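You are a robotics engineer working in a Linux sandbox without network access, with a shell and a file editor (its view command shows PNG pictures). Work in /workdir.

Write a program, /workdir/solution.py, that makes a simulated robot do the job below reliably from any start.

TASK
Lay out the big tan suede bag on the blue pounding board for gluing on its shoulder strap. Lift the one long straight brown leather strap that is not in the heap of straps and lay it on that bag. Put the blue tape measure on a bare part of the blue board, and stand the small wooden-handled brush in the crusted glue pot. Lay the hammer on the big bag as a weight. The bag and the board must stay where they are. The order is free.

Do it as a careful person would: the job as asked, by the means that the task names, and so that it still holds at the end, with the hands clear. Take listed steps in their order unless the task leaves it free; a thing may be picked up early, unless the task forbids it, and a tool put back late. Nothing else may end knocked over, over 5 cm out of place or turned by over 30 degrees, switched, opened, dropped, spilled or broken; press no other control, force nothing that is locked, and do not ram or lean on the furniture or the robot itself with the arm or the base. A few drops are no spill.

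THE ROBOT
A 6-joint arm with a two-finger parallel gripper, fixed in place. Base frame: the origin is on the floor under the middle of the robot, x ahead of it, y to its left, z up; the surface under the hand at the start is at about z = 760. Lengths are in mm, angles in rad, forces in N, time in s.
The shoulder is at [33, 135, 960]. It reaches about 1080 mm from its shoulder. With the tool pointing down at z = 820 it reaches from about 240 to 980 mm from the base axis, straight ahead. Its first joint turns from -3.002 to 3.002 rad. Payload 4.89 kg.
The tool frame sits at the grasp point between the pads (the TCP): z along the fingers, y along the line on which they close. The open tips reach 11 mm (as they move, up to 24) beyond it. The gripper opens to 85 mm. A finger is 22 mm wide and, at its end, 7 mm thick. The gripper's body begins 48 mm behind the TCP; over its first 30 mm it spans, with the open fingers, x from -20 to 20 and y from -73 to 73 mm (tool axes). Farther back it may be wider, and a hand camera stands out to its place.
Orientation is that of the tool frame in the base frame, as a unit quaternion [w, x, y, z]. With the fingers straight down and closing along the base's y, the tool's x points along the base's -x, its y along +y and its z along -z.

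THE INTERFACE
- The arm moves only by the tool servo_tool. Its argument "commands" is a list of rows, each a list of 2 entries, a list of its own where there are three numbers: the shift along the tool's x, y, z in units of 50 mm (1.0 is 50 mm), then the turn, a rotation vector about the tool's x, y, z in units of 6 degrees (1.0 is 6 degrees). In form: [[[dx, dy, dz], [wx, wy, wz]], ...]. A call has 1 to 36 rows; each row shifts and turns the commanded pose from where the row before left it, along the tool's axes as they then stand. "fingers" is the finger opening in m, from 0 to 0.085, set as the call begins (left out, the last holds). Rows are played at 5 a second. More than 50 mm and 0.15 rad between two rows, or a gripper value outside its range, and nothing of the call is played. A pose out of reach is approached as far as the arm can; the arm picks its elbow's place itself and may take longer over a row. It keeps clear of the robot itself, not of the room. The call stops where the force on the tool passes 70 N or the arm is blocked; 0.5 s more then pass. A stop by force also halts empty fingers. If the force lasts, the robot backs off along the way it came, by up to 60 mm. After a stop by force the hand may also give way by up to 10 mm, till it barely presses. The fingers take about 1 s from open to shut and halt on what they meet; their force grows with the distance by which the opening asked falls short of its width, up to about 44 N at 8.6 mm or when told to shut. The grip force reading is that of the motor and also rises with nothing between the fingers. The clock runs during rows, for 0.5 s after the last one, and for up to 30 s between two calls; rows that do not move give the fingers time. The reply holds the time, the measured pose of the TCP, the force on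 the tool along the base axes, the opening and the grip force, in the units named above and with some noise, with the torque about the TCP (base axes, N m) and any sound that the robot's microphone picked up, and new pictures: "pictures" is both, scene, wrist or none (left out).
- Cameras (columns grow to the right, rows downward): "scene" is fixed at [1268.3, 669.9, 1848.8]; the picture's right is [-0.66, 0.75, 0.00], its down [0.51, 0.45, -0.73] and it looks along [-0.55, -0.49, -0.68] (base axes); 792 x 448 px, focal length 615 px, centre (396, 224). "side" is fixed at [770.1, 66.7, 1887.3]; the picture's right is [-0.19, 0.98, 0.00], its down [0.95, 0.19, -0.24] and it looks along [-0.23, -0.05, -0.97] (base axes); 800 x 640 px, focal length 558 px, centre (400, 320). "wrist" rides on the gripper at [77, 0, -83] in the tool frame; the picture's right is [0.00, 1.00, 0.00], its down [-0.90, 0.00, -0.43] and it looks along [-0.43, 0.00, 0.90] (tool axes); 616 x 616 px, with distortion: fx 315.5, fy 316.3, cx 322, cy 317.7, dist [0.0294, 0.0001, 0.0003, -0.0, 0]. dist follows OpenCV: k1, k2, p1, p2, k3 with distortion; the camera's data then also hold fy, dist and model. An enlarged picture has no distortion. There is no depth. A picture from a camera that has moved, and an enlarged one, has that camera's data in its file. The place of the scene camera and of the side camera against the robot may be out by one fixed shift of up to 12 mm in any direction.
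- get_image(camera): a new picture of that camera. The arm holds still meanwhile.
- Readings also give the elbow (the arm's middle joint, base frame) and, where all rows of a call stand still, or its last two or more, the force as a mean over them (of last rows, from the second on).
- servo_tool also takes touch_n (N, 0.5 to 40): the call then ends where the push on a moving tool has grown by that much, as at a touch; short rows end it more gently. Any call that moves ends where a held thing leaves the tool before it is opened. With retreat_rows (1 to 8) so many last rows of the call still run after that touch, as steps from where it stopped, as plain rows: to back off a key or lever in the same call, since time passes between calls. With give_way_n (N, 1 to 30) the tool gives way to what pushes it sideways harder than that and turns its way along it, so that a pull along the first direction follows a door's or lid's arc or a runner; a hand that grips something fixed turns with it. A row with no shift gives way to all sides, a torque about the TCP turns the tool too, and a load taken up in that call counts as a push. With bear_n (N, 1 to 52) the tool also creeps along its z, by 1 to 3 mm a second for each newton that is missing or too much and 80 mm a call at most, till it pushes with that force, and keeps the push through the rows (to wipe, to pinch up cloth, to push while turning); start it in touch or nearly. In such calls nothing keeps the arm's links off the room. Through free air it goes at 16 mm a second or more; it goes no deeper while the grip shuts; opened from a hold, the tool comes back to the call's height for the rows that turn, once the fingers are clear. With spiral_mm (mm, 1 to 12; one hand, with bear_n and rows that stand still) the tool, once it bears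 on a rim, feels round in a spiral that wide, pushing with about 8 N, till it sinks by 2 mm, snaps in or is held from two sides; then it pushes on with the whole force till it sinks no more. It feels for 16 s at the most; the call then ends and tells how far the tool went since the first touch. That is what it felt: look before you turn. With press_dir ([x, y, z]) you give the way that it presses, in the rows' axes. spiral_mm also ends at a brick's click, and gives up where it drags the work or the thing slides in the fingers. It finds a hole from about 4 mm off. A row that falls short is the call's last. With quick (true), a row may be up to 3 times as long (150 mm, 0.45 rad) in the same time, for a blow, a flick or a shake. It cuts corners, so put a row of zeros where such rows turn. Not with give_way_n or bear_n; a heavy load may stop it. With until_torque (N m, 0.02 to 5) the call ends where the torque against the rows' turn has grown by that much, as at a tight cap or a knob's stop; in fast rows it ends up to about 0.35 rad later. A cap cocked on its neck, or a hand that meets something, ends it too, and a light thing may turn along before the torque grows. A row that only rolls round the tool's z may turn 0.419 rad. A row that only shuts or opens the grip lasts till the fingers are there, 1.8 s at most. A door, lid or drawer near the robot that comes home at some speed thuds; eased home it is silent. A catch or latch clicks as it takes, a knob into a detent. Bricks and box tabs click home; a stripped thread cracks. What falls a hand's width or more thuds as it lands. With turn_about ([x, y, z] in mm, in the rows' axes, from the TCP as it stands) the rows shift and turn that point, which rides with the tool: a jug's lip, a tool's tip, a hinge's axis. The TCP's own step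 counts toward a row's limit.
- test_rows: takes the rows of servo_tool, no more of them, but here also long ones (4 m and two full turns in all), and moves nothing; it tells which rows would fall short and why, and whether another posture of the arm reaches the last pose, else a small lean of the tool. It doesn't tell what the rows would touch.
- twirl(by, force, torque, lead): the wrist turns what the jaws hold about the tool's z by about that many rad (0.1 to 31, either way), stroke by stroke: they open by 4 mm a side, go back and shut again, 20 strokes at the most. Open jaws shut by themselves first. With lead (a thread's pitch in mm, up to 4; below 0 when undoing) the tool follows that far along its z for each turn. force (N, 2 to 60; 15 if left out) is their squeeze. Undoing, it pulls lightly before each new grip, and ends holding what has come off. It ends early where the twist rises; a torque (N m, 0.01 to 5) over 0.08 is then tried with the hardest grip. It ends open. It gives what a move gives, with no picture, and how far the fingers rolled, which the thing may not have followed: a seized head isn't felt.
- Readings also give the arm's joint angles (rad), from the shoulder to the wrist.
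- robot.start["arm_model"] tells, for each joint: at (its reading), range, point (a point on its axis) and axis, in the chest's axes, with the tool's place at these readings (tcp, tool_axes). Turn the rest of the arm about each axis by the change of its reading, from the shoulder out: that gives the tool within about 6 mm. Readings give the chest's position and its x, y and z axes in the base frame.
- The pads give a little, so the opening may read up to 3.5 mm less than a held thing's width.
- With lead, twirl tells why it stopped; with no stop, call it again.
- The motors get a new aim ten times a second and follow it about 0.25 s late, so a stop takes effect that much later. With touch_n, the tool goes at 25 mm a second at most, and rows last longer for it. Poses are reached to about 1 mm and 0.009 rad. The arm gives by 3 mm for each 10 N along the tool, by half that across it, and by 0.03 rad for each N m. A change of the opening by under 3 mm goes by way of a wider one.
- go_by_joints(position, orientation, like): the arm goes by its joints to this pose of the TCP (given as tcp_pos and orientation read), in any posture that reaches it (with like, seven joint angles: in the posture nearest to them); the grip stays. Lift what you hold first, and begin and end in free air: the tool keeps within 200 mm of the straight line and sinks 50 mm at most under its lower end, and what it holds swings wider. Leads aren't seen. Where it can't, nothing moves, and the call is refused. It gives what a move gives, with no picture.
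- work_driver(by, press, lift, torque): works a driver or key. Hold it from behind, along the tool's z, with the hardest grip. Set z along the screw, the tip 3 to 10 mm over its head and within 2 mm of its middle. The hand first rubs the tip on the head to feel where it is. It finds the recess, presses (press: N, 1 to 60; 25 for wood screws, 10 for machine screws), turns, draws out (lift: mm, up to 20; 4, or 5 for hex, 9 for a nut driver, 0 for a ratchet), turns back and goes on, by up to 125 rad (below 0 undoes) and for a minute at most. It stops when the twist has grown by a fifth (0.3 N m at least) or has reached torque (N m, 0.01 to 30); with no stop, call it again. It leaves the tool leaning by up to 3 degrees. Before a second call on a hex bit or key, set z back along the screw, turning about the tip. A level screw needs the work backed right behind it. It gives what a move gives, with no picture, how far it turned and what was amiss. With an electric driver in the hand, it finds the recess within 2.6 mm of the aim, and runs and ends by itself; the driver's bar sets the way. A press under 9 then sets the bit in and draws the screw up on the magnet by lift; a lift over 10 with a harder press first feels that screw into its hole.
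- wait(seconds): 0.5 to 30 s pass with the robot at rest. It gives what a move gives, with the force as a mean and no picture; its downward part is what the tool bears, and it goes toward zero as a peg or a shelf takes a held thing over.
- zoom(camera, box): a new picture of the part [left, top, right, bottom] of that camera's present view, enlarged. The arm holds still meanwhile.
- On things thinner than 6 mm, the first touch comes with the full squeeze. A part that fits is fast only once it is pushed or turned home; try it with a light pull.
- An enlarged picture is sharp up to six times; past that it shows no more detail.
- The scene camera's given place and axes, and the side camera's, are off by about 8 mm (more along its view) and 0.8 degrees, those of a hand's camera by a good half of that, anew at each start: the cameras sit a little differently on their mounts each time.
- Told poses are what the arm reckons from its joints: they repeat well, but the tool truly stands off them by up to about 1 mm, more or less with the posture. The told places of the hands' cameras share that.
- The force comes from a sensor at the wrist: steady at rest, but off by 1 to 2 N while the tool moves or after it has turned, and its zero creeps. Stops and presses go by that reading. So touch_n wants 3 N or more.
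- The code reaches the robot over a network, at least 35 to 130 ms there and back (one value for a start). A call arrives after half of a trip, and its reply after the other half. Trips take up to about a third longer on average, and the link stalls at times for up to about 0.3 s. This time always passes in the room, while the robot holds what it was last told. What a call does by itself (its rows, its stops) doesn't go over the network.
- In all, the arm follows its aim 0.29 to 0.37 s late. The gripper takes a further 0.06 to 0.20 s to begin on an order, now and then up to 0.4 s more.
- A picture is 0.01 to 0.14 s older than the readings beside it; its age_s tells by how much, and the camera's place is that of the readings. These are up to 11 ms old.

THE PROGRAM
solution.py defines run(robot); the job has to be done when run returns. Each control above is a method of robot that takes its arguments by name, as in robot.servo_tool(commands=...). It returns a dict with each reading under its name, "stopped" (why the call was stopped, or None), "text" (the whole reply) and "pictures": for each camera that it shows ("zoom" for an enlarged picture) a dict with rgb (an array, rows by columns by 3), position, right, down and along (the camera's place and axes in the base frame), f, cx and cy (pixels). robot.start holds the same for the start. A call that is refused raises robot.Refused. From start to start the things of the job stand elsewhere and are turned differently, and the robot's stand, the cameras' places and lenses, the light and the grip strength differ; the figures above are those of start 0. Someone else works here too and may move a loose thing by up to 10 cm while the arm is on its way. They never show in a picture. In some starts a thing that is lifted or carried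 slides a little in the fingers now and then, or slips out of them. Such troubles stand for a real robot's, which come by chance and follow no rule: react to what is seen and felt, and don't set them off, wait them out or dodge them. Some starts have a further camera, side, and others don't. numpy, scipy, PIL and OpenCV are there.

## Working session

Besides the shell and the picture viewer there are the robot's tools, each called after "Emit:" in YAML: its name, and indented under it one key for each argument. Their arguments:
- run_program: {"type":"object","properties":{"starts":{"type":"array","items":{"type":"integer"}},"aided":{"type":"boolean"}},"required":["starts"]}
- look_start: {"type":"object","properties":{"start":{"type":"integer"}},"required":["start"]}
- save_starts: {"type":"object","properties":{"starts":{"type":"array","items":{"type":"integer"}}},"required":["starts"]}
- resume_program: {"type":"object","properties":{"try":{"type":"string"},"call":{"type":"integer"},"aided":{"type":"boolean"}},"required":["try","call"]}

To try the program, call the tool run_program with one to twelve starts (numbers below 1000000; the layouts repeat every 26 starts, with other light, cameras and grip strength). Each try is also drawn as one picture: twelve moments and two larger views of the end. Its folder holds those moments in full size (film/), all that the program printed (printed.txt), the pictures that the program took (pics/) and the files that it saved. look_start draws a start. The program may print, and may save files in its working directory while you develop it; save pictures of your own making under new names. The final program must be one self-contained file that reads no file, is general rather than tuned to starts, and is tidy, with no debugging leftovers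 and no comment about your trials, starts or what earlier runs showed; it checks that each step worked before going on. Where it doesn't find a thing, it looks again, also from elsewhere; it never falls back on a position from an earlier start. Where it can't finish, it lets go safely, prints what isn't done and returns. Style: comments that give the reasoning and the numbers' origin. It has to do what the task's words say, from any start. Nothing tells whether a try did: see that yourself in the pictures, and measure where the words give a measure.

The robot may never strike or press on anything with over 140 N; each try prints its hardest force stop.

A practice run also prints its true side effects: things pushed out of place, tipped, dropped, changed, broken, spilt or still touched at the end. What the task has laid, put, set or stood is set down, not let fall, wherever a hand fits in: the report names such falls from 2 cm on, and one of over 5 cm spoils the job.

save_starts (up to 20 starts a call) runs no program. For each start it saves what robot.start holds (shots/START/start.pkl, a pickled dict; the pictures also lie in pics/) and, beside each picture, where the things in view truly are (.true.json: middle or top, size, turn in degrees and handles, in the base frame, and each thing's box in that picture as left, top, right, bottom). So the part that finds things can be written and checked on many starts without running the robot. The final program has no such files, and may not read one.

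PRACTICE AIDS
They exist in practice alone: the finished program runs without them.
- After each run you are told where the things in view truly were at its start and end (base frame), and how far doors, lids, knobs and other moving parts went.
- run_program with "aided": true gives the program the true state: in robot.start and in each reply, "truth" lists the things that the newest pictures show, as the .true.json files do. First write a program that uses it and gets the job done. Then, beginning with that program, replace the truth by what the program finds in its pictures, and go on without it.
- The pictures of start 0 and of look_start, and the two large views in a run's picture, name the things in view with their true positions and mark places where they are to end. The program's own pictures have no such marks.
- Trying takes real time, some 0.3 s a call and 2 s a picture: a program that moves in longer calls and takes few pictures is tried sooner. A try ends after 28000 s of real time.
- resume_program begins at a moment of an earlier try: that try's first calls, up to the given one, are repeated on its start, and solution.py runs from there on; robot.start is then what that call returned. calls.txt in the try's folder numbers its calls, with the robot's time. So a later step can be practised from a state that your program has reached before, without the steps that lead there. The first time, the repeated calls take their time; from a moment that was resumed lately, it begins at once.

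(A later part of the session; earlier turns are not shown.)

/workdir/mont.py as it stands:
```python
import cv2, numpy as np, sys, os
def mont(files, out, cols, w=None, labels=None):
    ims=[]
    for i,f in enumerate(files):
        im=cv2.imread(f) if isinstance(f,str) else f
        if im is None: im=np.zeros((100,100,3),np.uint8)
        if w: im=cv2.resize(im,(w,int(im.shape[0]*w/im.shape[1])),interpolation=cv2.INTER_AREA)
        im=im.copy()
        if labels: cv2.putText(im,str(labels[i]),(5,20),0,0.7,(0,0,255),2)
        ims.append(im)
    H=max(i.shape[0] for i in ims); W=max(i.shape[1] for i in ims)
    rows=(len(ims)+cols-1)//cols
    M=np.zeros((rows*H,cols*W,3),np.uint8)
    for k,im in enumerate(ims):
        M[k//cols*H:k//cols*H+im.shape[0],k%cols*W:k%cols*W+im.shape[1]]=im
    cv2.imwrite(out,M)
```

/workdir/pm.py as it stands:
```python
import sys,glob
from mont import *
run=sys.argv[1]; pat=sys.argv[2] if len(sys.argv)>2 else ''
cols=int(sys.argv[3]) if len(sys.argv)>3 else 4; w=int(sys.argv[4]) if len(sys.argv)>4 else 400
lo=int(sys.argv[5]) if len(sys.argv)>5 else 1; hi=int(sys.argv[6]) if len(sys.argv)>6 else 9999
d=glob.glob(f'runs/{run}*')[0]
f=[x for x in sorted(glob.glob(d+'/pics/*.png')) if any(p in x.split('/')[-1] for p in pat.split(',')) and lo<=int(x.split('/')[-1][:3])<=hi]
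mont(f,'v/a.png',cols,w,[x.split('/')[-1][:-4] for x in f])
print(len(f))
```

```bash
cd /workdir; cat > dev/base2.py <<'E'
import math, pickle, os, time, json, builtins
import numpy as np, cv2
from scipy.spatial.transform import Rotation
_log=open('log.txt','w',buffering=1) if 'runs' in os.getcwd() else None
def print(*a): builtins.print(*a,file=_log)
rad=math.radians
def unit(v):
    v=np.asarray(v,float); return v/np.linalg.norm(v)
def wrap(a): return (a+math.pi)%(2*math.pi)-math.pi
def tool_axes(yaw,pitch=0.0):
    return Rotation.from_euler('ZY',[yaw,-pitch]).as_matrix()@np.diag([-1.,1,-1])
class Arm:
    def __init__(s,robot):
        s.robot=robot; s.T={}; s.take(robot.start); s.base=np.array([60.,0])
    def take(s,r):
        for k in r.get('truth') or []: s.T[k['name']]=k
        if 'tcp_pos' not in r: return r
        s.r=r; s.p=np.array(r['tcp_pos'],float); w,x,y,z=r['orientation']; s.R=Rotation.from_quat([x,y,z,w]).as_matrix()
        q1=r['joint angles'][0]
        s.yaw=q1+wrap(math.atan2(-s.R[0,1],s.R[1,1])-q1)
        s.pitch=math.atan2(s.R[0,2]*math.cos(s.yaw)+s.R[1,2]*math.sin(s.yaw),-s.R[2,2])
        return r
    def polar(s,p):
        d=np.array(p[:2])-s.base; return np.hypot(*d),math.atan2(d[1],d[0])
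    def move(s,p,yaw=None,pitch=None,step=45,turn=0.14,arc=False,pictures=None,hold=0,**kw):
        p=np.array(p,float); r1,a1=s.polar(p); r0,a0=s.polar(s.p)
        q1=a1-math.asin(min(1,135/r1))
        yaw=s.yaw if yaw is None else q1+wrap(yaw-q1); pitch=s.pitch if pitch is None else pitch
        L=np.linalg.norm(p-s.p) if not arc else math.hypot(r1-r0,max(r0,r1)*(a1-a0),p[2]-s.p[2])
        n=max(1,math.ceil(max(L/step,math.hypot(yaw-s.yaw,pitch-s.pitch)/turn)))
        rows=[]; P,R=s.p,s.R
        for t in np.linspace(0,1,n+1)[1:]:
            Q=s.p+t*(p-s.p)
            if arc:
                a=a0+t*(a1-a0); Q[:2]=s.base+(r0+t*(r1-r0))*np.array([math.cos(a),math.sin(a)])
            S=tool_axes(s.yaw+t*(yaw-s.yaw),s.pitch+t*(pitch-s.pitch))
            rows.append([(R.T@(Q-P)/50).tolist(),(Rotation.from_matrix(R.T@S).as_rotvec()/rad(6)).tolist()]); P,R=Q,S
        rows+=[[[0,0,0],[0,0,0]]]*hold
        for i in range(0,len(rows),36):
            k=dict(kw)
            if pictures and i+36>=len(rows): k['pictures']=pictures
            r=s.take(s.robot.servo_tool(commands=rows[i:i+36],**k))
            if r['stopped']: break
        print('move',np.round(s.p,1),'err',round(np.linalg.norm(p-s.p),1),'F',r['ft_force'],'w',r['gripper_width'],'t',r['clock'],r['stopped'] and r['stopped'][:70])
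        return r
    def grip(s,w,n=1,**kw):
        r=s.take(s.robot.servo_tool(commands=[[[0,0,0],[0,0,0]]]*n,fingers=w/1000,**kw))
        print('grip',np.round(s.p,1),'F',r['ft_force'],'w',r['gripper_width'],r['grip_force'],'t',r['clock'],r['stopped'])
        return r
    def pic(s,cam='wrist'):
        return s.take(s.robot.get_image(camera=cam))['pictures'][cam]
E
cat > dev/e6.py <<'E'
def run(robot):
    a=Arm(robot); T=a.T
    st=int(os.getcwd().split('start')[-1].split('_')[0]); var=st//26
    def tr(n):
        a.pic('wrist');t=a.T[n]; print('   TRUE',n,t['centre'],t.get('yaw'),t.get('tilt'),t.get('foot_top_z'),a.T['crusted glue pot']['centre'])
    t=T['glue brush']; c=np.array(t['centre']); y=rad(t['yaw']); d=np.array([math.cos(y),math.sin(y),0])
    m=c-42*d
    a.move([m[0],m[1],950],y,0,fingers=0.035)
    a.move([m[0],m[1],795],hold=2)
    a.move([m[0],m[1],770],touch_n=4,step=3)
    a.move(a.p+[0,0,1.5]); a.grip(0)
    a.move([m[0],m[1],1000],hold=2)
    p=np.array(T['crusted glue pot']['centre']); az=math.atan2(p[1],p[0]-60)
    lean,rr=[(4,30),(7,27),(10,26),(2,32)][var%4]
    h=az-math.pi/2; pit=rad(-90+lean)
    R=tool_axes(h,pit); f=-np.array([math.cos(h),math.sin(h),0])
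    tip=np.array([-120,0,22.])
    def at(z,r): return np.array([p[0],p[1],z])+f*r-R@tip
    a.move(at(870,0),h,0); a.move(at(870,0),h,pit,hold=2); a.move(at(805,0),h,pit,hold=2)
    a.move(at(750,0),touch_n=3,step=3); tr('glue brush'); z=(a.p+a.R@tip)[2]; print('tip',a.p+a.R@tip)
    a.move(at(z+2,0))
    for r in (rr-9,rr-6,rr-3,rr):
        a.move(at(z+2,r),h,pit,step=4,hold=3); tr('glue brush')
    a.move(at(z+0.3,rr)); tr('glue brush')
    a.grip(17,1); tr('glue brush'); tr('glue brush'); a.grip(25,5); tr('glue brush')
    a.move(a.p-50*a.R[:,2],step=15); a.move(a.p+[0,0,120]); 
    a.move(p+[0,0,200],h,0,fingers=0.085); robot.wait(seconds=20); tr('glue brush')
E
cat dev/base2.py dev/e6.py > solution.py
```

```text
(no output)
```

Emit:
run_program:
  starts: [17,43,69,95]
  aided: true

```text
start 17: the program ran to its end; ended at 58 s after 32 calls; force stops 0; side effects: none; picture: runs/009_start17/film.png
truly, at the start (base frame, mm): long shoulder strap middle [400.0, -1.0, 761.0], its own corners [[379.0, 319.0, 761.0], [395.0, -321.0, 761.0], [421.0, -320.0, 761.0], [405.0, 319.0, 761.0]], 100% lying open; suede shoulder bag middle [754.0, 362.0, 788.0]; tape measure middle [500.0, 80.0, 793.0], turned -90.0 degrees; pounding board top [825.0, 285.0, 770.0], turned -87.0 degrees; glue brush middle [510.0, -63.0, 763.0], turned -90.0 degrees; crusted glue pot middle [550.0, -250.0, 801.0], turned -90.0 degrees; cobbler's hammer middle [685.0, -258.0, 774.0], turned -90.0 degrees
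truly, at the end (base frame, mm): long shoulder strap middle [400.0, -1.0, 761.0], its own corners [[379.0, 319.0, 761.0], [395.0, -321.0, 761.0], [421.0, -320.0, 761.0], [405.0, 319.0, 761.0]], 100% lying open; suede shoulder bag middle [754.0, 362.0, 788.0]; tape measure middle [500.0, 80.0, 793.0], turned -90.0 degrees; pounding board top [825.0, 285.0, 770.0], turned -87.0 degrees; glue brush middle [567.0, -219.0, 868.0], turned -117.0 degrees; crusted glue pot middle [551.0, -248.0, 801.0], turned -90.0 degrees; cobbler's hammer middle [685.0, -258.0, 774.0], turned -90.0 degrees; leather offcut middle [829.0, -231.0, 761.0], its own corners [[868.0, -195.0, 761.0], [779.0, -248.0, 761.0], [790.0, -267.0, 761.0], [879.0, -213.0, 761.0]], 100% lying open; green rubber mat middle [885.0, -350.0, 761.0], its own corners [[1043.0, -305.0, 761.0], [733.0, -291.0, 761.0], [728.0, -396.0, 761.0], [1038.0, -410.0, 761.0]], 100% lying open; small suede bag with D-rings middle [914.0, -443.0, 803.0]; leather offcut middle [912.0, -295.0, 763.0], its own corners [[943.0, -272.0, 761.0], [873.0, -297.0, 763.0], [881.0, -318.0, 764.0], [950.0, -293.0, 761.0]], 100% lying open; leather offcut middle [921.0, -234.0, 762.0], its own corners [[942.0, -203.0, 761.0], [886.0, -248.0, 761.0], [900.0, -265.0, 763.0], [955.0, -220.0, 763.0]], 100% lying open; small flat olive suede bag middle [872.0, -455.0, 776.0]

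start 43: the program ran to its end; ended at 60 s after 32 calls; force stops 0; side effects: none; picture: runs/009_start43/film.png
truly, at the start (base frame, mm): long shoulder strap middle [400.0, -1.0, 761.0], its own corners [[379.0, 319.0, 761.0], [395.0, -321.0, 761.0], [421.0, -320.0, 761.0], [405.0, 319.0, 761.0]], 100% lying open; suede shoulder bag middle [754.0, 362.0, 788.0]; tape measure middle [500.0, 80.0, 793.0], turned -90.0 degrees; pounding board top [825.0, 285.0, 770.0], turned -87.0 degrees; glue brush middle [510.0, -63.0, 763.0], turned -90.0 degrees; crusted glue pot middle [550.0, -250.0, 801.0], turned -90.0 degrees; cobbler's hammer middle [685.0, -258.0, 774.0], turned -90.0 degrees
truly, at the end (base frame, mm): long shoulder strap middle [400.0, -1.0, 761.0], its own corners [[379.0, 319.0, 761.0], [395.0, -321.0, 761.0], [421.0, -320.0, 761.0], [405.0, 319.0, 761.0]], 100% lying open; suede shoulder bag middle [754.0, 362.0, 788.0]; tape measure middle [500.0, 80.0, 793.0], turned -90.0 degrees; pounding board top [825.0, 285.0, 770.0], turned -87.0 degrees; glue brush middle [566.0, -218.0, 868.0], turned -117.0 degrees; crusted glue pot middle [551.0, -248.0, 801.0], turned -90.0 degrees; cobbler's hammer middle [685.0, -258.0, 774.0], turned -90.0 degrees; leather offcut middle [829.0, -231.0, 761.0], its own corners [[868.0, -195.0, 761.0], [779.0, -248.0, 761.0], [790.0, -267.0, 761.0], [879.0, -213.0, 761.0]], 100% lying open; green rubber mat middle [885.0, -350.0, 761.0], its own corners [[1043.0, -305.0, 761.0], [733.0, -291.0, 761.0], [728.0, -396.0, 761.0], [1038.0, -410.0, 761.0]], 100% lying open; small suede bag with D-rings middle [914.0, -443.0, 803.0]; leather offcut middle [912.0, -295.0, 763.0], its own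 corners [[943.0, -272.0, 761.0], [873.0, -297.0, 763.0], [881.0, -318.0, 764.0], [950.0, -293.0, 761.0]], 100% lying open; leather offcut middle [921.0, -234.0, 762.0], its own corners [[942.0, -203.0, 761.0], [886.0, -248.0, 761.0], [900.0, -265.0, 763.0], [955.0, -220.0, 763.0]], 100% lying open; small flat olive suede bag middle [872.0, -455.0, 776.0]

start 69: the program ran to its end; ended at 63 s after 32 calls; force stops 0; side effects: none; picture: runs/009_start69/film.png
truly, at the start (base frame, mm): long shoulder strap middle [400.0, -1.0, 761.0], its own corners [[379.0, 319.0, 761.0], [395.0, -321.0, 761.0], [421.0, -320.0, 761.0], [405.0, 319.0, 761.0]], 100% lying open; suede shoulder bag middle [754.0, 362.0, 788.0]; tape measure middle [500.0, 80.0, 793.0], turned -90.0 degrees; pounding board top [825.0, 285.0, 770.0], turned -87.0 degrees; glue brush middle [510.0, -63.0, 763.0], turned -90.0 degrees; crusted glue pot middle [550.0, -250.0, 801.0], turned -90.0 degrees; cobbler's hammer middle [685.0, -258.0, 774.0], turned -90.0 degrees
truly, at the end (base frame, mm): long shoulder strap middle [400.0, -1.0, 761.0], its own corners [[379.0, 319.0, 761.0], [395.0, -321.0, 761.0], [421.0, -320.0, 761.0], [405.0, 319.0, 761.0]], 100% lying open; suede shoulder bag middle [754.0, 362.0, 788.0]; tape measure middle [500.0, 80.0, 793.0], turned -90.0 degrees; pounding board top [825.0, 285.0, 770.0], turned -87.0 degrees; glue brush middle [569.0, -211.0, 868.0], turned -117.0 degrees; crusted glue pot middle [554.0, -240.0, 801.0], turned -90.0 degrees; cobbler's hammer middle [685.0, -258.0, 774.0], turned -90.0 degrees; leather offcut middle [829.0, -231.0, 761.0], its own corners [[868.0, -195.0, 761.0], [779.0, -248.0, 761.0], [790.0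, -267.0, 761.0], [879.0, -213.0, 761.0]], 100% lying open; green rubber mat middle [885.0, -350.0, 761.0], its own corners [[1043.0, -305.0, 761.0], [733.0, -291.0, 761.0], [728.0, -396.0, 761.0], [1038.0, -410.0, 761.0]], 100% lying open; small suede bag with D-rings middle [914.0, -443.0, 803.0]; leather offcut middle [912.0, -295.0, 763.0], its own corners [[943.0, -272.0, 761.0], [873.0, -297.0, 763.0], [881.0, -318.0, 764.0], [950.0, -293.0, 761.0]], 100% lying open; leather offcut middle [921.0, -234.0, 762.0], its own corners [[942.0, -203.0, 761.0], [886.0, -248.0, 761.0], [900.0, -265.0, 763.0], [955.0, -220.0, 763.0]], 100% lying open; small flat olive suede bag middle [872.0, -455.0, 776.0]

start 95: the program ran to its end; ended at 61 s after 32 calls; force stops 0; side effects: none; picture: runs/009_start95/film.png
truly, at the start (base frame, mm): long shoulder strap middle [400.0, -1.0, 761.0], its own corners [[379.0, 319.0, 761.0], [395.0, -321.0, 761.0], [421.0, -320.0, 761.0], [405.0, 319.0, 761.0]], 100% lying open; suede shoulder bag middle [754.0, 362.0, 788.0]; tape measure middle [500.0, 80.0, 793.0], turned -90.0 degrees; pounding board top [825.0, 285.0, 770.0], turned -87.0 degrees; glue brush middle [510.0, -63.0, 763.0], turned -90.0 degrees; crusted glue pot middle [550.0, -250.0, 801.0], turned -90.0 degrees; cobbler's hammer middle [685.0, -258.0, 774.0], turned -90.0 degrees
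truly, at the end (base frame, mm): long shoulder strap middle [400.0, -1.0, 761.0], its own corners [[379.0, 319.0, 761.0], [395.0, -321.0, 761.0], [421.0, -320.0, 761.0], [405.0, 319.0, 761.0]], 100% lying open; suede shoulder bag middle [754.0, 362.0, 788.0]; tape measure middle [500.0, 80.0, 793.0], turned -90.0 degrees; pounding board top [825.0, 285.0, 770.0], turned -87.0 degrees; glue brush middle [565.0, -222.0, 868.0], turned 63.0 degrees; crusted glue pot middle [552.0, -247.0, 801.0], turned -90.0 degrees; cobbler's hammer middle [685.0, -258.0, 774.0], turned -90.0 degrees; leather offcut middle [829.0, -231.0, 761.0], its own corners [[868.0, -195.0, 761.0], [779.0, -248.0, 761.0], [790.0, -267.0, 761.0], [879.0, -214.0, 761.0]], 100% lying open; green rubber mat middle [885.0, -351.0, 761.0], its own corners [[1043.0, -305.0, 761.0], [732.0, -291.0, 761.0], [728.0, -396.0, 761.0], [1038.0, -410.0, 761.0]], 100% lying open; small suede bag with D-rings middle [913.0, -443.0, 803.0]; leather offcut middle [912.0, -295.0, 763.0], its own corners [[943.0, -272.0, 761.0], [873.0, -297.0, 763.0], [881.0, -318.0, 764.0], [950.0, -293.0, 761.0]], 100% lying open; leather offcut middle [921.0, -235.0, 762.0], its own corners [[942.0, -204.0, 761.0], [886.0, -248.0, 761.0], [900.0, -266.0, 763.0], [955.0, -221.0, 763.0]], 100% lying open; small flat olive suede bag middle [872.0, -455.0, 776.0]
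```

```bash
cd /workdir; for s in 17 43 69 95; do echo == $s; grep -E "TRUE|tip" runs/009_start$s/log.txt | sed 's/glue brush//; s/\.0\([],]\)/\1/g' | cut -c1-150; done; python3 pm.py 009_start17 wrist 5 300
```

```text
== 17
   TRUE  [552, -245, 868] -114.0 86 [790, 946] [550, -250, 801]
tip [ 550.49838497 -249.17657406  791.22475315]
   TRUE  [562, -227, 870] -114.0 86 [792, 948] [550, -250, 801]
   TRUE  [563, -225, 869] -118.0 86 [791, 947] [550, -250, 801]
   TRUE  [565, -222, 870] -112.0 86 [792, 948] [550, -250, 801]
   TRUE  [565, -219, 869] -120.0 86 [791, 947] [551, -248, 801]
   TRUE  [566, -219, 868] -113.0 86 [790, 946] [551, -248, 801]
   TRUE  [567, -219, 868] -117.0 86 [790, 946] [551, -248, 801]
   TRUE  [567, -219, 868] -117.0 86 [790, 946] [551, -248, 801]
   TRUE  [567, -219, 868] -117.0 86 [790, 946] [551, -248, 801]
   TRUE  [567, -219, 868] -117.0 86 [790, 946] [551, -248, 801]
== 43
   TRUE  [555, -242, 868] -116.0 83 [790, 946] [550, -250, 801]
tip [ 551.25763252 -248.72745139  790.19018843]
   TRUE  [562, -226, 869] -115.0 83 [792, 947] [550, -250, 801]
   TRUE  [564, -224, 869] -119.0 83 [791, 947] [550, -250, 801]
   TRUE  [565, -221, 870] -115.0 83 [792, 948] [550, -250, 801]
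   TRUE  [567, -218, 869] -118.0 83 [791, 947] [551, -249, 801]
   TRUE  [566, -218, 868] -117.0 83 [790, 946] [551, -248, 801]
   TRUE  [566, -218, 868] -117.0 83 [790, 946] [551, -248, 801]
   TRUE  [566, -218, 868] -117.0 83 [790, 946] [551, -248, 801]
   TRUE  [566, -218, 868] -117.0 83 [790, 946] [551, -248, 801]
   TRUE  [566, -218, 868] -117.0 83 [790, 946] [551, -248, 801]
== 69
   TRUE  [557, -234, 868] -118.0 85 [790, 946] [550, -250, 801]
tip [ 550.21142693 -249.90092275  792.8043849 ]
   TRUE  [565, -219, 870] -117.0 84 [792, 948] [550, -249, 801]
   TRUE  [566, -216, 870] -118.0 84 [792, 948] [551, -246, 801]
   TRUE  [567, -213, 870] -119.0 85 [792, 948] [552, -243, 801]
   TRUE  [569, -211, 870] -120.0 85 [792, 948] [554, -240, 801]
   TRUE  [569, -211, 869] -115.0 85 [791, 947] [554, -240, 801]
   TRUE  [569, -211, 868] -117.0 85 [790, 946] [554, -240, 801]
   TRUE  [569, -211, 868] -117.0 85 [790, 946] [554, -240, 801]
   TRUE  [569, -211, 868] -117.0 85 [790, 946] [554, -240, 801]
   TRUE  [569, -211, 868] -117.0 85 [790, 946] [554, -240, 801]
== 95
   TRUE  [551, -248, 868] -123.0 88 [790, 946] [550, -250, 801]
tip [ 549.31472006 -249.73530525  790.48900398]
   TRUE  [562, -228, 870] -112.0 88 [792, 948] [550, -250, 801]
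   TRUE  [563, -225, 870] -123.0 88 [792, 948] [550, -250, 801]
   TRUE  [563, -222, 870] -122.0 88 [792, 948] [550, -250, 801]
   TRUE  [566, -220, 870] -116.0 88 [792, 948] [552, -247, 801]
   TRUE  [566, -219, 869] -111.0 88 [791, 947] [552, -247, 801]
   TRUE  [565, -222, 868] 63.0 90 [790, 946] [552, -247, 801]
   TRUE  [565, -222, 868] -117.0 90 [790, 946] [552, -247, 801]
   TRUE  [565, -222, 868] 63.0 90 [790, 946] [552, -247, 801]
   TRUE  [565, -222, 868] 63.0 90 [790, 946] [552, -247, 801]
10
```

```bash
cd /workdir; df -h . | tail -1; cat > dev/e7.py <<'E'
def run(robot):
    a=Arm(robot); T=a.T; rec=[]
    def pol(r,az,z): return np.array([60+r*math.cos(az),r*math.sin(az),z])
    def hd(y): return np.array([math.cos(y),math.sin(y),0])
    def snap(tag):
        c=dict(a.r['pictures']['wrist']); c['png']=cv2.imencode('.png',c.pop('rgb'))[1]
        rec.append(dict(tag=tag,cam=c,p=a.p,R=a.R,w=a.r['gripper_width'],T=json.loads(json.dumps(T))))
        pickle.dump(rec,open('rec.pkl','wb'))
    def tr(n):
        t=T[n]; print('   TRUE',n,t['centre'],t.get('yaw'),t.get('tilt'),t.get('own_corners',''),t.get('lies_open',''))
    def over(tag,c,h=300,yaw=None):
        r,az=a.polar(c); yaw=az if yaw is None else yaw
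        p=np.array([c[0],c[1],760+h-83])+77*hd(yaw); r,az=a.polar(p)
        p=pol(np.clip(r,280,800),az,p[2])
        a.move(p,yaw,0,arc=True,hold=2,pictures='wrist'); snap(tag)
    def rise(z=1000): a.move([a.p[0],a.p[1],max(z,a.p[2])])
    def lost(): return a.r['gripper_width']<1.5
    for az in (-54,-18,18,54):
        a.move(pol(450,rad(az),1200),rad(az),0,arc=True,hold=2,pictures='wrist'); snap('survey')
    for az in (54,18,-18,-54):
        a.move(pol(680,rad(az),1200),rad(az),rad(15),arc=True,hold=2,pictures='wrist'); snap('survey')
    B=np.array(T['suede shoulder bag']['centre']); r,az=a.polar(B)
    for dr,da,pi in ((-170,12,10),(-170,-12,10)):
        a.move(pol(r+dr,az+rad(da),1250),az,rad(pi),arc=True,hold=2,pictures='wrist'); snap('bag')
    bc=np.array(T['suede shoulder bag']['corners']); by=rad(T['pounding board']['yaw']+87); bx=hd(by); bl=hd(by+math.pi/2)
    P0=B-209*bx-209*bl; P1=B+284*bx+177*bl
    # hammer
    H="cobbler's hammer"
    for k in range(3):
        t=T[H]; y=rad(t['yaw']); g=np.array(t['centre'])-72*hd(y)+14*hd(y+math.pi/2)
        over('hammer',g,330,y); t=T[H]; y=rad(t['yaw']); g=np.array(t['centre'])-72*hd(y)+14*hd(y+math.pi/2)
        a.move([g[0],g[1],860],y,fingers=0.034,hold=2,pictures='wrist'); snap('hammer low')
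        t=T[H]; g2=np.array(t['centre'])-72*hd(y)+14*hd(y+math.pi/2)
        if np.linalg.norm(g2-g)>5: print('MOVED hammer'); rise(); continue
        a.move([g[0],g[1],815]); a.move([g[0],g[1],770],touch_n=4,step=4); a.move(a.p+[0,0,2]); a.grip(0,2,pictures='wrist'); snap('hammer grip')
        a.move([g[0],g[1],920],step=20)
        d=B-70*bx+75*bl
        if not lost(): a.move([d[0],d[1],920],by+rad(20),arc=True,step=30,turn=0.1,hold=2,pictures='wrist'); snap('hammer held'); tr(H)
        if lost(): print('LOST hammer'); a.grip(85); rise(); a.pic(); a.pic('scene'); tr(H); continue
        a.move([d[0],d[1],780],touch_n=5,step=5,pictures='wrist'); tr(H)
        a.grip(34,3); rise(); over('hammer done',d,330); tr(H); tr('suede shoulder bag'); break
    # tape
    N='tape measure'
    for k in range(3):
        over('tape',T[N]['centre']); t=T[N]; c=np.array(t['centre']); y=rad(t['yaw']); flat=t['tilt']>45
        az=a.polar(c)[1]-0.3; y=az+wrap(2*(y-az))/2
        a.move([c[0],c[1],880],y,fingers=0.085 if flat else 0.06,hold=2,pictures='wrist'); snap('tape low')
        if np.linalg.norm(np.array(T[N]['centre'])-c)>5: print('MOVED tape'); rise(); continue
        a.move([c[0],c[1],788 if flat else 805],touch_n=5); a.grip(0,2,pictures='wrist'); snap('tape grip')
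        a.move([c[0],c[1],890],step=25); d=B-50*bx-277*bl
        if not lost(): a.move([d[0],d[1],890],by,arc=True,step=30,turn=0.1,hold=2,pictures='wrist'); snap('tape held'); tr(N)
        if lost(): print('LOST tape'); a.grip(85); rise(); a.pic(); a.pic('scene'); tr(N); continue
        a.move([d[0],d[1],835]); a.move([d[0],d[1],780],touch_n=3,step=4); a.grip(85 if flat else 60,3); rise(); over('tape done',d); tr(N); break
    # brush
    N='glue brush'; Pn='crusted glue pot'
    for k in range(3):
        over('brush',T[N]['centre']); t=T[N]; c=np.array(t['centre']); y=rad(t['yaw']); m=c-25*hd(y)
        a.move([m[0],m[1],880],y,fingers=0.03,hold=2,pictures='wrist'); snap('brush low')
        if np.linalg.norm(np.array(T[N]['centre'])-c)>5: print('MOVED brush'); rise(); continue
        a.move([m[0],m[1],800]); a.move([m[0],m[1],770],touch_n=4,step=3); a.move(a.p+[0,0,1.5]); a.grip(0,2,pictures='wrist'); snap('brush grip')
        a.move([m[0],m[1],950],step=25,hold=2,pictures='wrist'); snap('brush held'); tr(N)
        p=np.array(T[Pn]['centre']); h=a.polar(p)[1]-math.pi/2; pit=rad(-84)
        if not lost(): over('pot',p,280,h); p=np.array(T[Pn]['centre'])
        R=tool_axes(h,pit); f=-hd(h); tip=np.array([-103,0,21.])
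        def at(z,r): return np.array([p[0],p[1],z])+f*r-R@tip
        if not lost(): a.move(at(870,0),h,pit,hold=2,pictures='wrist'); snap('brush upright'); tr(N); tr(Pn)
        if lost(): print('LOST brush'); a.grip(85); rise(); a.pic(); a.pic('scene'); tr(N); continue
        a.move(at(810,0),step=20); a.move(at(750,0),touch_n=3,step=3); z=(a.p+a.R@tip)[2]; print('tip',z)
        a.move(at(z+2,0)); a.move(at(z+2,31),step=4); a.move(at(z+0.3,31),pictures='wrist'); snap('brush in'); tr(N)
        a.grip(25,3); a.move(a.p-50*a.R[:,2],step=15); a.move(a.p+[0,0,140]); a.move(a.p,None,0); over('brush done',p,360,h); tr(N); tr(Pn); break
    # strap
    N='long shoulder strap'; S=165; L=640-S
    for k in range(2):
        c=np.array(T[N]['own_corners']); A=(c[0]+c[3])/2; E=(c[1]+c[2])/2
        if np.linalg.norm(A-B)>np.linalg.norm(E-B): A,E=E,A
        r,az=a.polar((A+E)/2); a.move(pol(r+50,az,1200),az,0,arc=True,hold=2,pictures='wrist',fingers=0.045); snap('strap')
        d=unit((A-E)*[1,1,0]); m=A-S*d; y=math.atan2(d[1],d[0])
        a.move([m[0],m[1],930],y,0,hold=2,pictures='wrist'); snap('strap low')
        a.move([m[0],m[1],800]); a.move([m[0],m[1],770],touch_n=4,step=3); a.move(a.p+[0,0,2]); a.grip(0,2)
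        e=unit((P1-P0)*[1,1,0]); y2=math.atan2(e[1],e[0]); n=hd(y2+math.pi/2); O=P0+12*n+10*e; O[2]=0
        while a.polar(O+L*e)[0]>1015: O=O-5*e
        print('tail shift',(O-P0)@e); pit=rad(32)
        q=m-150*d; a.move([q[0],q[1],870+L],step=30)
        if not lost(): a.move(O+55*e+[0,0,870+L],y2,pit,step=25,turn=0.08,hold=6,pictures='wrist'); snap('strap held'); tr(N)
        for s,z in ((65,810+L),(170,690+L),(L-150,960),(L-30,880),(L-3,835)):
            if not lost(): a.move(O+s*e+[0,0,z],step=18)
        if lost(): print('LOST strap'); a.grip(85); rise(1100); a.move(pol(550,a.polar(B)[1]-0.2,1250),a.polar(B)[1]-0.2,0,hold=2,pictures='wrist'); snap('strap lost'); tr(N); break
        a.move(O+L*e+[0,0,785],step=5,touch_n=3); a.grip(45,4); a.move(a.p+[0,0,100]-60*e); break
    r,az=a.polar(B)
    for dr,da,pi in ((-170,12,10),(-170,-12,10)):
        a.move(pol(r+dr,az+rad(da),1250),az,rad(pi),arc=True,hold=2,pictures='wrist',fingers=0.085); snap('end')
    tr(N)
E
cat dev/base2.py dev/e7.py > solution.py
```

```text
/dev/vda        252G  2.0G   80G   3% /
```

Emit:
run_program:
  starts: [0,5,7,14,19,20]
  aided: true

```text
start 0: the program ran to its end; ended at 165 s after 64 calls; force stops 0; side effects: none; picture: runs/010_start0/film.png
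truly, at the start (base frame, mm): long shoulder strap middle [350.0, -51.0, 761.0], its own corners [[329.0, 269.0, 761.0], [345.0, -371.0, 761.0], [371.0, -370.0, 761.0], [355.0, 269.0, 761.0]], 100% lying open; suede shoulder bag middle [704.0, 312.0, 788.0]; tape measure middle [432.0, -27.0, 793.0], turned 73.0 degrees; pounding board top [775.0, 235.0, 770.0], turned -87.0 degrees; glue brush middle [331.0, -115.0, 766.0], turned -173.0 degrees; crusted glue pot middle [460.0, -289.0, 801.0], turned -104.0 degrees; cobbler's hammer middle [635.0, -308.0, 774.0], turned -90.0 degrees
truly, at the end (base frame, mm): long shoulder strap middle [387.0, -322.0, 770.0], its own corners [[345.0, -75.0, 761.0], [402.0, -308.0, 760.0], [406.0, -306.0, 786.0], [319.0, -78.0, 761.0]], 74% lying open; suede shoulder bag middle [699.0, 314.0, 784.0]; tape measure middle [654.0, 35.0, 803.0], turned 180.0 degrees; pounding board top [775.0, 235.0, 770.0], turned -87.0 degrees; glue brush middle [484.0, -255.0, 868.0], turned -122.0 degrees; crusted glue pot middle [466.0, -284.0, 801.0], turned -103.0 degrees; cobbler's hammer middle [748.0, 370.0, 788.0], turned 3.0 degrees

start 5: the program ran to its end; ended at 193 s after 81 calls; force stops 0; side effects: none; picture: runs/010_start5/film.png
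truly, at the start (base frame, mm): long shoulder strap middle [400.0, 149.0, 762.0], its own corners [[379.0, 469.0, 761.0], [394.0, -170.0, 761.0], [420.0, -170.0, 761.0], [405.0, 469.0, 761.0]], 100% lying open; suede shoulder bag middle [754.0, 512.0, 788.0]; tape measure middle [285.0, 314.0, 793.0], turned -104.0 degrees; pounding board top [825.0, 435.0, 770.0], turned -87.0 degrees; glue brush middle [338.0, 10.0, 763.0], turned 143.0 degrees; crusted glue pot middle [510.0, -269.0, 801.0], turned -8.0 degrees; cobbler's hammer middle [685.0, -108.0, 774.0], turned -90.0 degrees; leather offcut middle [829.0, -81.0, 761.0], its own corners [[868.0, -45.0, 761.0], [779.0, -98.0, 761.0], [790.0, -117.0, 761.0], [879.0, -64.0, 761.0]], 100% lying open
truly, at the end (base frame, mm): long shoulder strap middle [776.0, 504.0, 798.0], its own corners [[1016.0, 708.0, 789.0], [521.0, 322.0, 832.0], [535.0, 302.0, 827.0], [1032.0, 688.0, 789.0]], 100% lying open; suede shoulder bag middle [753.0, 512.0, 784.0]; tape measure middle [703.0, 237.0, 803.0], turned 180.0 degrees; pounding board top [825.0, 435.0, 770.0], turned -87.0 degrees; glue brush middle [530.0, -234.0, 868.0], turned -120.0 degrees; crusted glue pot middle [513.0, -263.0, 801.0], turned -7.0 degrees; cobbler's hammer middle [802.0, 571.0, 788.0], turned 2.0 degrees

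start 7: the program ran to its end; ended at 181 s after 71 calls; force stops 0; side effects: none; picture: runs/010_start7/film.png
truly, at the start (base frame, mm): long shoulder strap middle [390.0, 176.0, 763.0], its own corners [[149.0, 386.0, 761.0], [611.0, -55.0, 761.0], [629.0, -37.0, 761.0], [167.0, 405.0, 761.0]], 100% lying open; suede shoulder bag middle [383.0, 683.0, 788.0]; tape measure middle [240.0, 206.0, 793.0], turned -178.0 degrees; pounding board top [488.0, 678.0, 770.0], turned -42.0 degrees; glue brush middle [492.0, 167.0, 767.0], turned -160.0 degrees; crusted glue pot middle [685.0, -122.0, 801.0], turned -24.0 degrees; cobbler's hammer middle [773.0, 196.0, 774.0], turned -45.0 degrees
truly, at the end (base frame, mm): long shoulder strap middle [418.0, 733.0, 793.0], its own corners [[429.0, 1049.0, 780.0], [378.0, 422.0, 831.0], [404.0, 419.0, 829.0], [455.0, 1048.0, 780.0]], 100% lying open; suede shoulder bag middle [375.0, 681.0, 784.0]; tape measure middle [544.0, 453.0, 803.0], turned -135.0 degrees; pounding board top [488.0, 678.0, 770.0], turned -42.0 degrees; glue brush middle [691.0, -92.0, 868.0], turned 79.0 degrees; crusted glue pot middle [686.0, -116.0, 801.0], turned -24.0 degrees; cobbler's hammer middle [360.0, 749.0, 789.0], turned 46.0 degrees

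start 14: the program ran to its end; ended at 175 s after 71 calls; force stops 0; side effects: none; picture: runs/010_start14/film.png
truly, at the start (base frame, mm): long shoulder strap middle [248.0, 318.0, 761.0], its own corners [[7.0, 529.0, 761.0], [470.0, 87.0, 761.0], [488.0, 106.0, 761.0], [25.0, 548.0, 761.0]], 100% lying open; suede shoulder bag middle [242.0, 825.0, 788.0]; tape measure middle [111.0, 539.0, 793.0], turned -90.0 degrees; pounding board top [346.0, 820.0, 770.0], turned -42.0 degrees; glue brush middle [519.0, 189.0, 763.0], turned 42.0 degrees; crusted glue pot middle [656.0, 72.0, 801.0], turned 141.0 degrees; cobbler's hammer middle [632.0, 338.0, 774.0], turned -45.0 degrees; blue pounding board middle [346.0, 820.0, 765.0], turned -42.0 degrees
truly, at the end (base frame, mm): long shoulder strap middle [271.0, 850.0, 796.0], its own corners [[291.0, 1165.0, 785.0], [224.0, 540.0, 835.0], [250.0, 536.0, 830.0], [316.0, 1162.0, 786.0]], 100% lying open; suede shoulder bag middle [242.0, 824.0, 784.0]; tape measure middle [410.0, 601.0, 803.0], turned -135.0 degrees; pounding board top [346.0, 820.0, 770.0], turned -42.0 degrees; glue brush middle [651.0, 111.0, 868.0], turned -83.0 degrees; crusted glue pot middle [655.0, 77.0, 801.0], turned 140.0 degrees; cobbler's hammer middle [237.0, 899.0, 787.0], turned 49.0 degrees

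start 19: the program ran to its end; ended at 173 s after 70 calls; force stops 1, the hardest at 70 N; side effects: none; picture: runs/010_start19/film.png
truly, at the start (base frame, mm): long shoulder strap middle [400.0, -251.0, 761.0], its own corners [[379.0, 69.0, 761.0], [395.0, -571.0, 761.0], [421.0, -570.0, 761.0], [405.0, 69.0, 761.0]], 100% lying open; suede shoulder bag middle [754.0, 112.0, 788.0]; tape measure middle [445.0, 40.0, 793.0], turned 107.0 degrees; pounding board top [825.0, 35.0, 770.0], turned -87.0 degrees; glue brush middle [290.0, -231.0, 763.0], turned 84.0 degrees; crusted glue pot middle [488.0, -687.0, 801.0], turned 120.0 degrees; cobbler's hammer middle [685.0, -508.0, 774.0], turned -90.0 degrees; leather offcut middle [829.0, -481.0, 761.0], its own corners [[868.0, -445.0, 761.0], [779.0, -498.0, 761.0], [790.0, -517.0, 761.0], [879.0, -463.0, 761.0]], 100% lying open
truly, at the end (base frame, mm): long shoulder strap middle [808.0, 125.0, 794.0], its own corners [[1044.0, 334.0, 779.0], [554.0, -56.0, 839.0], [569.0, -77.0, 835.0], [1061.0, 314.0, 779.0]], 100% lying open; suede shoulder bag middle [753.0, 113.0, 784.0]; tape measure middle [704.0, -165.0, 803.0], turned -180.0 degrees; pounding board top [825.0, 35.0, 770.0], turned -87.0 degrees; glue brush middle [521.0, -667.0, 868.0], turned -149.0 degrees; crusted glue pot middle [491.0, -685.0, 801.0], turned 120.0 degrees; cobbler's hammer middle [800.0, 172.0, 788.0], turned 2.0 degrees

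start 20: the program ran to its end; ended at 177 s after 70 calls; force stops 0; side effects: none; picture: runs/010_start20/film.png
truly, at the start (base frame, mm): long shoulder strap middle [401.0, -48.0, 761.0], its own corners [[377.0, 271.0, 761.0], [399.0, -368.0, 761.0], [425.0, -367.0, 761.0], [403.0, 272.0, 761.0]], 100% lying open; suede shoulder bag middle [754.0, 312.0, 788.0]; tape measure middle [384.0, -114.0, 795.0], turned 167.0 degrees; pounding board top [825.0, 235.0, 770.0], turned -87.0 degrees; glue brush middle [470.0, -146.0, 763.0], turned 78.0 degrees; crusted glue pot middle [509.0, -430.0, 801.0], turned 62.0 degrees; cobbler's hammer middle [685.0, -308.0, 774.0], turned -90.0 degrees
truly, at the end (base frame, mm): long shoulder strap middle [811.0, 327.0, 794.0], its own corners [[1042.0, 540.0, 770.0], [559.0, 145.0, 838.0], [573.0, 124.0, 834.0], [1059.0, 521.0, 772.0]], 100% lying open; suede shoulder bag middle [753.0, 312.0, 784.0]; tape measure middle [705.0, 35.0, 803.0], turned -180.0 degrees; pounding board top [825.0, 235.0, 770.0], turned -87.0 degrees; glue brush middle [538.0, -399.0, 868.0], turned -134.0 degrees; crusted glue pot middle [517.0, -423.0, 801.0], turned 61.0 degrees; cobbler's hammer middle [803.0, 368.0, 788.0], turned 2.0 degrees
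```

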